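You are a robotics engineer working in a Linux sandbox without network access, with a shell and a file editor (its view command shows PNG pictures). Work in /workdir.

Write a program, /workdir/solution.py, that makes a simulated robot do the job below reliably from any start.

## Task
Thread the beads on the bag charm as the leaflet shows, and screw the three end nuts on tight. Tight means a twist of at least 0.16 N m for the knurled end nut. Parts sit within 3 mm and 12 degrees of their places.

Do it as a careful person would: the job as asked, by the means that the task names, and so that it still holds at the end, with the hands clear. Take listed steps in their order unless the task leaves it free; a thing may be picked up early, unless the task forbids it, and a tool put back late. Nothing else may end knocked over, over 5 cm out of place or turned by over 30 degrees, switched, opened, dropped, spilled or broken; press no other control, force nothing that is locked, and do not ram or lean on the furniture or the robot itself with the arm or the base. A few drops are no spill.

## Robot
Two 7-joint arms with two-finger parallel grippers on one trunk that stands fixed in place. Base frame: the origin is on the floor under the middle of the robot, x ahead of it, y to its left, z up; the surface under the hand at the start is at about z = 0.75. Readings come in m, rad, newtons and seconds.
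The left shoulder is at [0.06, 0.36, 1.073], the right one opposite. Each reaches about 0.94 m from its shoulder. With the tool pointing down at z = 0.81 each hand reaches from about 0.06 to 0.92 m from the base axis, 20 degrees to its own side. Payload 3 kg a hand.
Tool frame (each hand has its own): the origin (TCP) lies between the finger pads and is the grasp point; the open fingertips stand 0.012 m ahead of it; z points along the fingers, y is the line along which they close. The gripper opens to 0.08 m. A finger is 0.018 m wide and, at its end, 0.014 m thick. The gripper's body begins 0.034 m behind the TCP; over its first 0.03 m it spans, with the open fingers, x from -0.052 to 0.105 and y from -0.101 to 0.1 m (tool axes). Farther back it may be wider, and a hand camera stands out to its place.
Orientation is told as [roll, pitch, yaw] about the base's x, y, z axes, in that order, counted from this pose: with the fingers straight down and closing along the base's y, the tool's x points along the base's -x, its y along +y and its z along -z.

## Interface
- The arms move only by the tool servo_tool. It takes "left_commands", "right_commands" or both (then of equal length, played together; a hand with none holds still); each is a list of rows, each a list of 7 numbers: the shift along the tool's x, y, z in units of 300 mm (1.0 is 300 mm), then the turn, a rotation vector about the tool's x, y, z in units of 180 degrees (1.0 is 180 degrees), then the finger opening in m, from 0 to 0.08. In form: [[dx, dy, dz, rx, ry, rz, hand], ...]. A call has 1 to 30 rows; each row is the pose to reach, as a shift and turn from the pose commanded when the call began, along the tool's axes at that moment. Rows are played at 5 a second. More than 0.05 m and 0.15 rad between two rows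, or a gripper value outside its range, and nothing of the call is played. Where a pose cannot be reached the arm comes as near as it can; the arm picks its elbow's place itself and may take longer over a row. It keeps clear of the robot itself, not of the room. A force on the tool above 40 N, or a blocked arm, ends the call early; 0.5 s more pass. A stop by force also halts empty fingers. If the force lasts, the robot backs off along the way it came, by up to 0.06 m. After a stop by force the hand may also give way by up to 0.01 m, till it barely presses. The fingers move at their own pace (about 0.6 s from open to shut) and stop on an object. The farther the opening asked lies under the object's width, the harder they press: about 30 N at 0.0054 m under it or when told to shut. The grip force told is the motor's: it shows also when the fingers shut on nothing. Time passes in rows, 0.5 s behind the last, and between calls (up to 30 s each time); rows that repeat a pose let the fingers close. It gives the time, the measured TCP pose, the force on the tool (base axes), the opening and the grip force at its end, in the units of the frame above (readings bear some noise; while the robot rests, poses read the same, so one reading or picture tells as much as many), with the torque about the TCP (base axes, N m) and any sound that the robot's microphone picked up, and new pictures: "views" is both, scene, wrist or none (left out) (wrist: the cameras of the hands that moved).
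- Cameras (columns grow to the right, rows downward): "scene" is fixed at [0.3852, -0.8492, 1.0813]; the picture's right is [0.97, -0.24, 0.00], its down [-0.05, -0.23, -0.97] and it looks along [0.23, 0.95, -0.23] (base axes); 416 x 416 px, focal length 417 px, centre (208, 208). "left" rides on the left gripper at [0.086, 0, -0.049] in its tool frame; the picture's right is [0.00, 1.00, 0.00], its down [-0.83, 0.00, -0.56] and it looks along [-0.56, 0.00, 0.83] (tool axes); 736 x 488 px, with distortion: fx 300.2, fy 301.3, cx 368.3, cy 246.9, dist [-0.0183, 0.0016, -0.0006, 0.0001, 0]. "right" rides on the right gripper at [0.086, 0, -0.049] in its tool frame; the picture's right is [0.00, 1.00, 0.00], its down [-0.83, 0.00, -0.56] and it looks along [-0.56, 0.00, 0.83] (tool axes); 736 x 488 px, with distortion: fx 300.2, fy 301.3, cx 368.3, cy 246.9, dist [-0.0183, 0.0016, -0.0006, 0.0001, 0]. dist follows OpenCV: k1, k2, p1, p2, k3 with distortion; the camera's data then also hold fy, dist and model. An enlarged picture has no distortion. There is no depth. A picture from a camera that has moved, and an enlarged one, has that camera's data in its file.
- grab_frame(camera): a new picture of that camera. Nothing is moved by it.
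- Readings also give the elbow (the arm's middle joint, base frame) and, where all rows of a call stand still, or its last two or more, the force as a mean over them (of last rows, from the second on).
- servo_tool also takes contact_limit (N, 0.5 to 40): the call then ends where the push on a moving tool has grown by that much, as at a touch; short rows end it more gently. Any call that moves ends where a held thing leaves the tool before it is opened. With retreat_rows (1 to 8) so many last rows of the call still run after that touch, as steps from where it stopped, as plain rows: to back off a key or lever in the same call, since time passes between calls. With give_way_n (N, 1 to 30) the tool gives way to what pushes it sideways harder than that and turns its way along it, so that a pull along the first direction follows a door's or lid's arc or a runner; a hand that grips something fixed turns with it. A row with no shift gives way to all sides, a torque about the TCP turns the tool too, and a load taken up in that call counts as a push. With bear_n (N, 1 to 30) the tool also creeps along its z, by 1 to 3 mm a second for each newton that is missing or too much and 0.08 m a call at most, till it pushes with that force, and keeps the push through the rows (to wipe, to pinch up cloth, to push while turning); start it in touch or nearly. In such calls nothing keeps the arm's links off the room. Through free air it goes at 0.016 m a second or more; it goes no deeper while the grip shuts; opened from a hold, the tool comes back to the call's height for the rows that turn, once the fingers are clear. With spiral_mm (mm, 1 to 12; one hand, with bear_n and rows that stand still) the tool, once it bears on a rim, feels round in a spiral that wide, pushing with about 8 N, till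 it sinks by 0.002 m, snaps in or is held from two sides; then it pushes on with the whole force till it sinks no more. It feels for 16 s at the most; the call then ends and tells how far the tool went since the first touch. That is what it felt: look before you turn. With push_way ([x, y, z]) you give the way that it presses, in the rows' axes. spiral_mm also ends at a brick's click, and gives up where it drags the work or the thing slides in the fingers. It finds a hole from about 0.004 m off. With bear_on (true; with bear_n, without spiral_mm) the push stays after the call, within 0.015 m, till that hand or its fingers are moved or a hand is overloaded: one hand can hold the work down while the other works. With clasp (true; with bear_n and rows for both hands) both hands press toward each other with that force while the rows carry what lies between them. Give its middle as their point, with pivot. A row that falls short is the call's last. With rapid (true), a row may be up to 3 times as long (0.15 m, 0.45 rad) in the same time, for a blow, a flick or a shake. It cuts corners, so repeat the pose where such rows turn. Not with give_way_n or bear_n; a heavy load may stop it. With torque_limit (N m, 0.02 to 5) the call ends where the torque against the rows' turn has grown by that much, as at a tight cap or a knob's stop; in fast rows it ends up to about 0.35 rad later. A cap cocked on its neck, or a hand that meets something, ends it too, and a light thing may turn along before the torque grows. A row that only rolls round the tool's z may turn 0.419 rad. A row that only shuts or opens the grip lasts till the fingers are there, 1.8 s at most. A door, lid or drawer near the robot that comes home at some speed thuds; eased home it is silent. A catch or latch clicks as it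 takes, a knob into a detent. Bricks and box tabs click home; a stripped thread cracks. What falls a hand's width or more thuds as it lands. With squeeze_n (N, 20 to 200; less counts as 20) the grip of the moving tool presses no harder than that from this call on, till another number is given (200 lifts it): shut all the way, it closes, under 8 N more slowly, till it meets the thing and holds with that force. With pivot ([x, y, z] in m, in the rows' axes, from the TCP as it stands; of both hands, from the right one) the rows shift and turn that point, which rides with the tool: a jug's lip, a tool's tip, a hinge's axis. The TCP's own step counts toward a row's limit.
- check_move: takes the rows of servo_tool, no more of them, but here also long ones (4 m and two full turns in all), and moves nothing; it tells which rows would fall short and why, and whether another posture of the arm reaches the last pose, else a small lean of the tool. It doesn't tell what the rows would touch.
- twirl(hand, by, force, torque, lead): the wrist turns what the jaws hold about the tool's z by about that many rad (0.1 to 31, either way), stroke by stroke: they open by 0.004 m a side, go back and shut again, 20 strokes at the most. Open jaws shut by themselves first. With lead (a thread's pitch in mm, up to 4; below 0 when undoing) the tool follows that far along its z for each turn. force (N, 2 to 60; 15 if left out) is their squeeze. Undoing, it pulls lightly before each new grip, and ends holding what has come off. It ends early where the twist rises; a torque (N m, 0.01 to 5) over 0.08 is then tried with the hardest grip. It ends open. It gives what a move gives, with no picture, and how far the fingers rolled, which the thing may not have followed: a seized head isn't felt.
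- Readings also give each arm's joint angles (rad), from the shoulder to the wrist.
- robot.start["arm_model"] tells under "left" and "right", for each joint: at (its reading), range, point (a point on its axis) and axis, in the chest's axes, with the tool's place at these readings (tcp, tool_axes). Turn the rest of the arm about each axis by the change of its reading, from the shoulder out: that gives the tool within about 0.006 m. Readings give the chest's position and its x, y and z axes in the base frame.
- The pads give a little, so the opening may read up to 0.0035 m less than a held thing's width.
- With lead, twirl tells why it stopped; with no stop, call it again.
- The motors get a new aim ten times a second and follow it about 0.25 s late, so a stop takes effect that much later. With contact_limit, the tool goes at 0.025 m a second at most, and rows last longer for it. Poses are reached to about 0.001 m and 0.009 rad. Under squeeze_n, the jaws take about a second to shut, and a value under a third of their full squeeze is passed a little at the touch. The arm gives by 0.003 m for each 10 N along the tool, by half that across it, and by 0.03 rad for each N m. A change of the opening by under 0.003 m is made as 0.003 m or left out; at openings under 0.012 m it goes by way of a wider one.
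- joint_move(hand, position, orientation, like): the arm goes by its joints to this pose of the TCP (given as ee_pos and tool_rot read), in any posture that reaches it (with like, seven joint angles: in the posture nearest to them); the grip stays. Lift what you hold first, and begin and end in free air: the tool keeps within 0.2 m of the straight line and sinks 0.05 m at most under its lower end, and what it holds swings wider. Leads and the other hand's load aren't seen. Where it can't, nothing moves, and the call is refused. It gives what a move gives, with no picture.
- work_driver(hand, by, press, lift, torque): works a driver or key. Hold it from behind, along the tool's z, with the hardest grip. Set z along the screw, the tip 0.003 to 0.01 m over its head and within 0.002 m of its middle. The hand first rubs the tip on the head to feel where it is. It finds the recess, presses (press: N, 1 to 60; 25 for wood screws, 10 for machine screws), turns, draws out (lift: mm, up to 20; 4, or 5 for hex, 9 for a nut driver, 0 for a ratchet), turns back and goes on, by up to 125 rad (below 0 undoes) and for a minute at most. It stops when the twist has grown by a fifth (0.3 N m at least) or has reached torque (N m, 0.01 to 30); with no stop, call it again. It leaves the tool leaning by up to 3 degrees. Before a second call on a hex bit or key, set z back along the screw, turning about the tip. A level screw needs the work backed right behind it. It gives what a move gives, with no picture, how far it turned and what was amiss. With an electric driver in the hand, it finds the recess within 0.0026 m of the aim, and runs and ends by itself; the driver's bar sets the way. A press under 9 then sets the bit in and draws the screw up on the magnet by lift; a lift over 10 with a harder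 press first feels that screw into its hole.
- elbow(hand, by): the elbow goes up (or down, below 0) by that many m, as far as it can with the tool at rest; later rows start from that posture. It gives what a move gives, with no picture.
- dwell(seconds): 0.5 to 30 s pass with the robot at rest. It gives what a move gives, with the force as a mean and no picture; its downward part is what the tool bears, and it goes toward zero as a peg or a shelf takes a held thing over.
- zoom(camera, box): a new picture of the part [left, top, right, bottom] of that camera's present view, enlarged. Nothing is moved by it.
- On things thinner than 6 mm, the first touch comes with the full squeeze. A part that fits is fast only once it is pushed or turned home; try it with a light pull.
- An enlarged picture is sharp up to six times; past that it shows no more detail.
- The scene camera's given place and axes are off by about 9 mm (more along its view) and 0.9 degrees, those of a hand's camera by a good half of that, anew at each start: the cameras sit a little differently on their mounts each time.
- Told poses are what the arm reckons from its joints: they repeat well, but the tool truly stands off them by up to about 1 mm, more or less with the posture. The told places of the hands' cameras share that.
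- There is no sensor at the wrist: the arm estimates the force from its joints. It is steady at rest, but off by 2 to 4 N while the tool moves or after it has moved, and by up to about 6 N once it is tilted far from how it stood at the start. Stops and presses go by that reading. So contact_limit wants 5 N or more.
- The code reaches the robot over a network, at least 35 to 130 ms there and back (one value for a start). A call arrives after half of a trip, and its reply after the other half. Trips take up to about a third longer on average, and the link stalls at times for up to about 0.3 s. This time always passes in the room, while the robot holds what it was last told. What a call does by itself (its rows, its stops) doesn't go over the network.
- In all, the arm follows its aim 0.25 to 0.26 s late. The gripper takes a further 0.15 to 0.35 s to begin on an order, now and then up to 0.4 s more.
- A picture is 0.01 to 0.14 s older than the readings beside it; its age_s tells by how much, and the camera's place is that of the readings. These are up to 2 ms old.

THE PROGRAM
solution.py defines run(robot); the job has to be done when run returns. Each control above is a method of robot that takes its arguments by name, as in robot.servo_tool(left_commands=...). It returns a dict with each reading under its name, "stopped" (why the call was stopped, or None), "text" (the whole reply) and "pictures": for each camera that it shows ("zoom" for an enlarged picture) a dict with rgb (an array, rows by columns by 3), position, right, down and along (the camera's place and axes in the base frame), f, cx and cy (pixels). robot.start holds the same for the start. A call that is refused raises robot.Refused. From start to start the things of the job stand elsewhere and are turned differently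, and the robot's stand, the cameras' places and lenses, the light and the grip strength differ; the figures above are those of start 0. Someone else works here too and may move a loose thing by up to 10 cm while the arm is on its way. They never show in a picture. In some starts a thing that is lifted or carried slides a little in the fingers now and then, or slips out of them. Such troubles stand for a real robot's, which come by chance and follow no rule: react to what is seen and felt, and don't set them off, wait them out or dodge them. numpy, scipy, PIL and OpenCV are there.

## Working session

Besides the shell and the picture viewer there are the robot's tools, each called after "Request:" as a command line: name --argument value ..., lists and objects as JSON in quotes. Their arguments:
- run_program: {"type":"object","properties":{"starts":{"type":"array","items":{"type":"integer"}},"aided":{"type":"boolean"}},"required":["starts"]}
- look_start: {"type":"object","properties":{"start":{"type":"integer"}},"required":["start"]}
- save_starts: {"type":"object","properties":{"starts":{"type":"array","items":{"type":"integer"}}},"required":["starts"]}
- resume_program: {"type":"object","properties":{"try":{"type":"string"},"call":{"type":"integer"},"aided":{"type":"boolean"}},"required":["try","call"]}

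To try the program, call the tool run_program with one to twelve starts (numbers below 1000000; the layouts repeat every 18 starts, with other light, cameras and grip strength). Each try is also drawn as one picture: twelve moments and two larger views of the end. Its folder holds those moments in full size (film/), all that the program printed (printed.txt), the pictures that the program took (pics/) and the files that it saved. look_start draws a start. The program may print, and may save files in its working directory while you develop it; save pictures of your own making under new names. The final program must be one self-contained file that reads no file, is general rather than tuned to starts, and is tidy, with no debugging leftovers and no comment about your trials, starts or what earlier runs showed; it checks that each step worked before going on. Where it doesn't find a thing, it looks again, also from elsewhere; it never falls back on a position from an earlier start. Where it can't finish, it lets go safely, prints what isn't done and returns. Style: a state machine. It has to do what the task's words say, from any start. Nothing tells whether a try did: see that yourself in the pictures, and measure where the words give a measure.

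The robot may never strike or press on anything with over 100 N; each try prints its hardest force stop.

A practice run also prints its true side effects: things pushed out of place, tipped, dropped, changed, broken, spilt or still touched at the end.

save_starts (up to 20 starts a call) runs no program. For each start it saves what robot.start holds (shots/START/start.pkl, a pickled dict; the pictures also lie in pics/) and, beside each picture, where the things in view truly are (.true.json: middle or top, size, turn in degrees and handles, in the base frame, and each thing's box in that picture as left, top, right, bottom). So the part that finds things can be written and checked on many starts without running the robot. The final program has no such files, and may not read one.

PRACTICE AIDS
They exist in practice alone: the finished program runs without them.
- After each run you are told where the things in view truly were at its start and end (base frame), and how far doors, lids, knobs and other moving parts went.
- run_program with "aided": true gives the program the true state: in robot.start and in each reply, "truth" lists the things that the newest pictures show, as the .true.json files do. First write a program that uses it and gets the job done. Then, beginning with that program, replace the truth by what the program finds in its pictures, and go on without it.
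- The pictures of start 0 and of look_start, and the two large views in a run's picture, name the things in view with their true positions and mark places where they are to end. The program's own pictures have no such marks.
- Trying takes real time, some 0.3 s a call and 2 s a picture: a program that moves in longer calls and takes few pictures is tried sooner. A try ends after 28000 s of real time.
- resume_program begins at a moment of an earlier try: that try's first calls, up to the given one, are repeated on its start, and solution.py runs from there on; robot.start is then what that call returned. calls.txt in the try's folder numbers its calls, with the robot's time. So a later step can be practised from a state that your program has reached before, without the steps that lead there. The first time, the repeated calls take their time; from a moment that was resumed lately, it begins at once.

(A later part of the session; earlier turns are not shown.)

View /workdir/dev/v2.png

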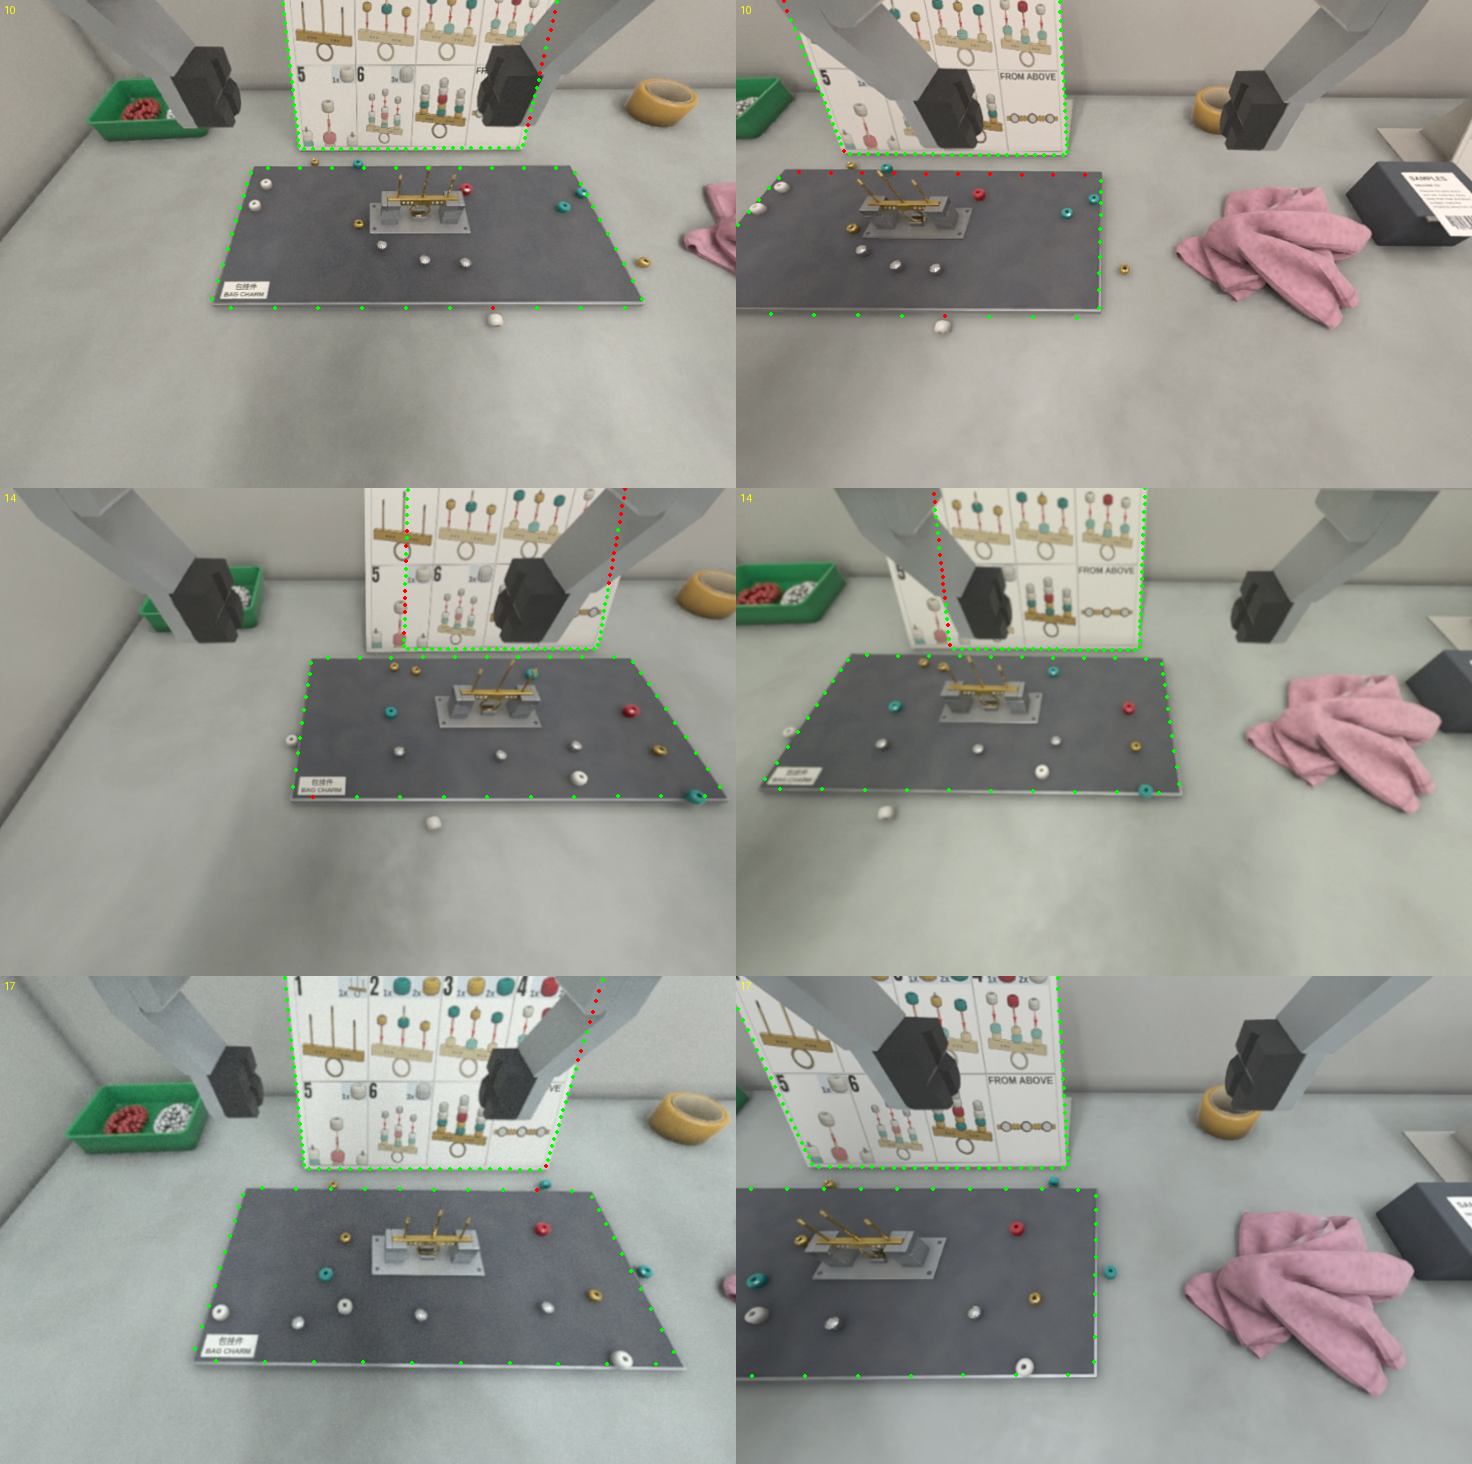

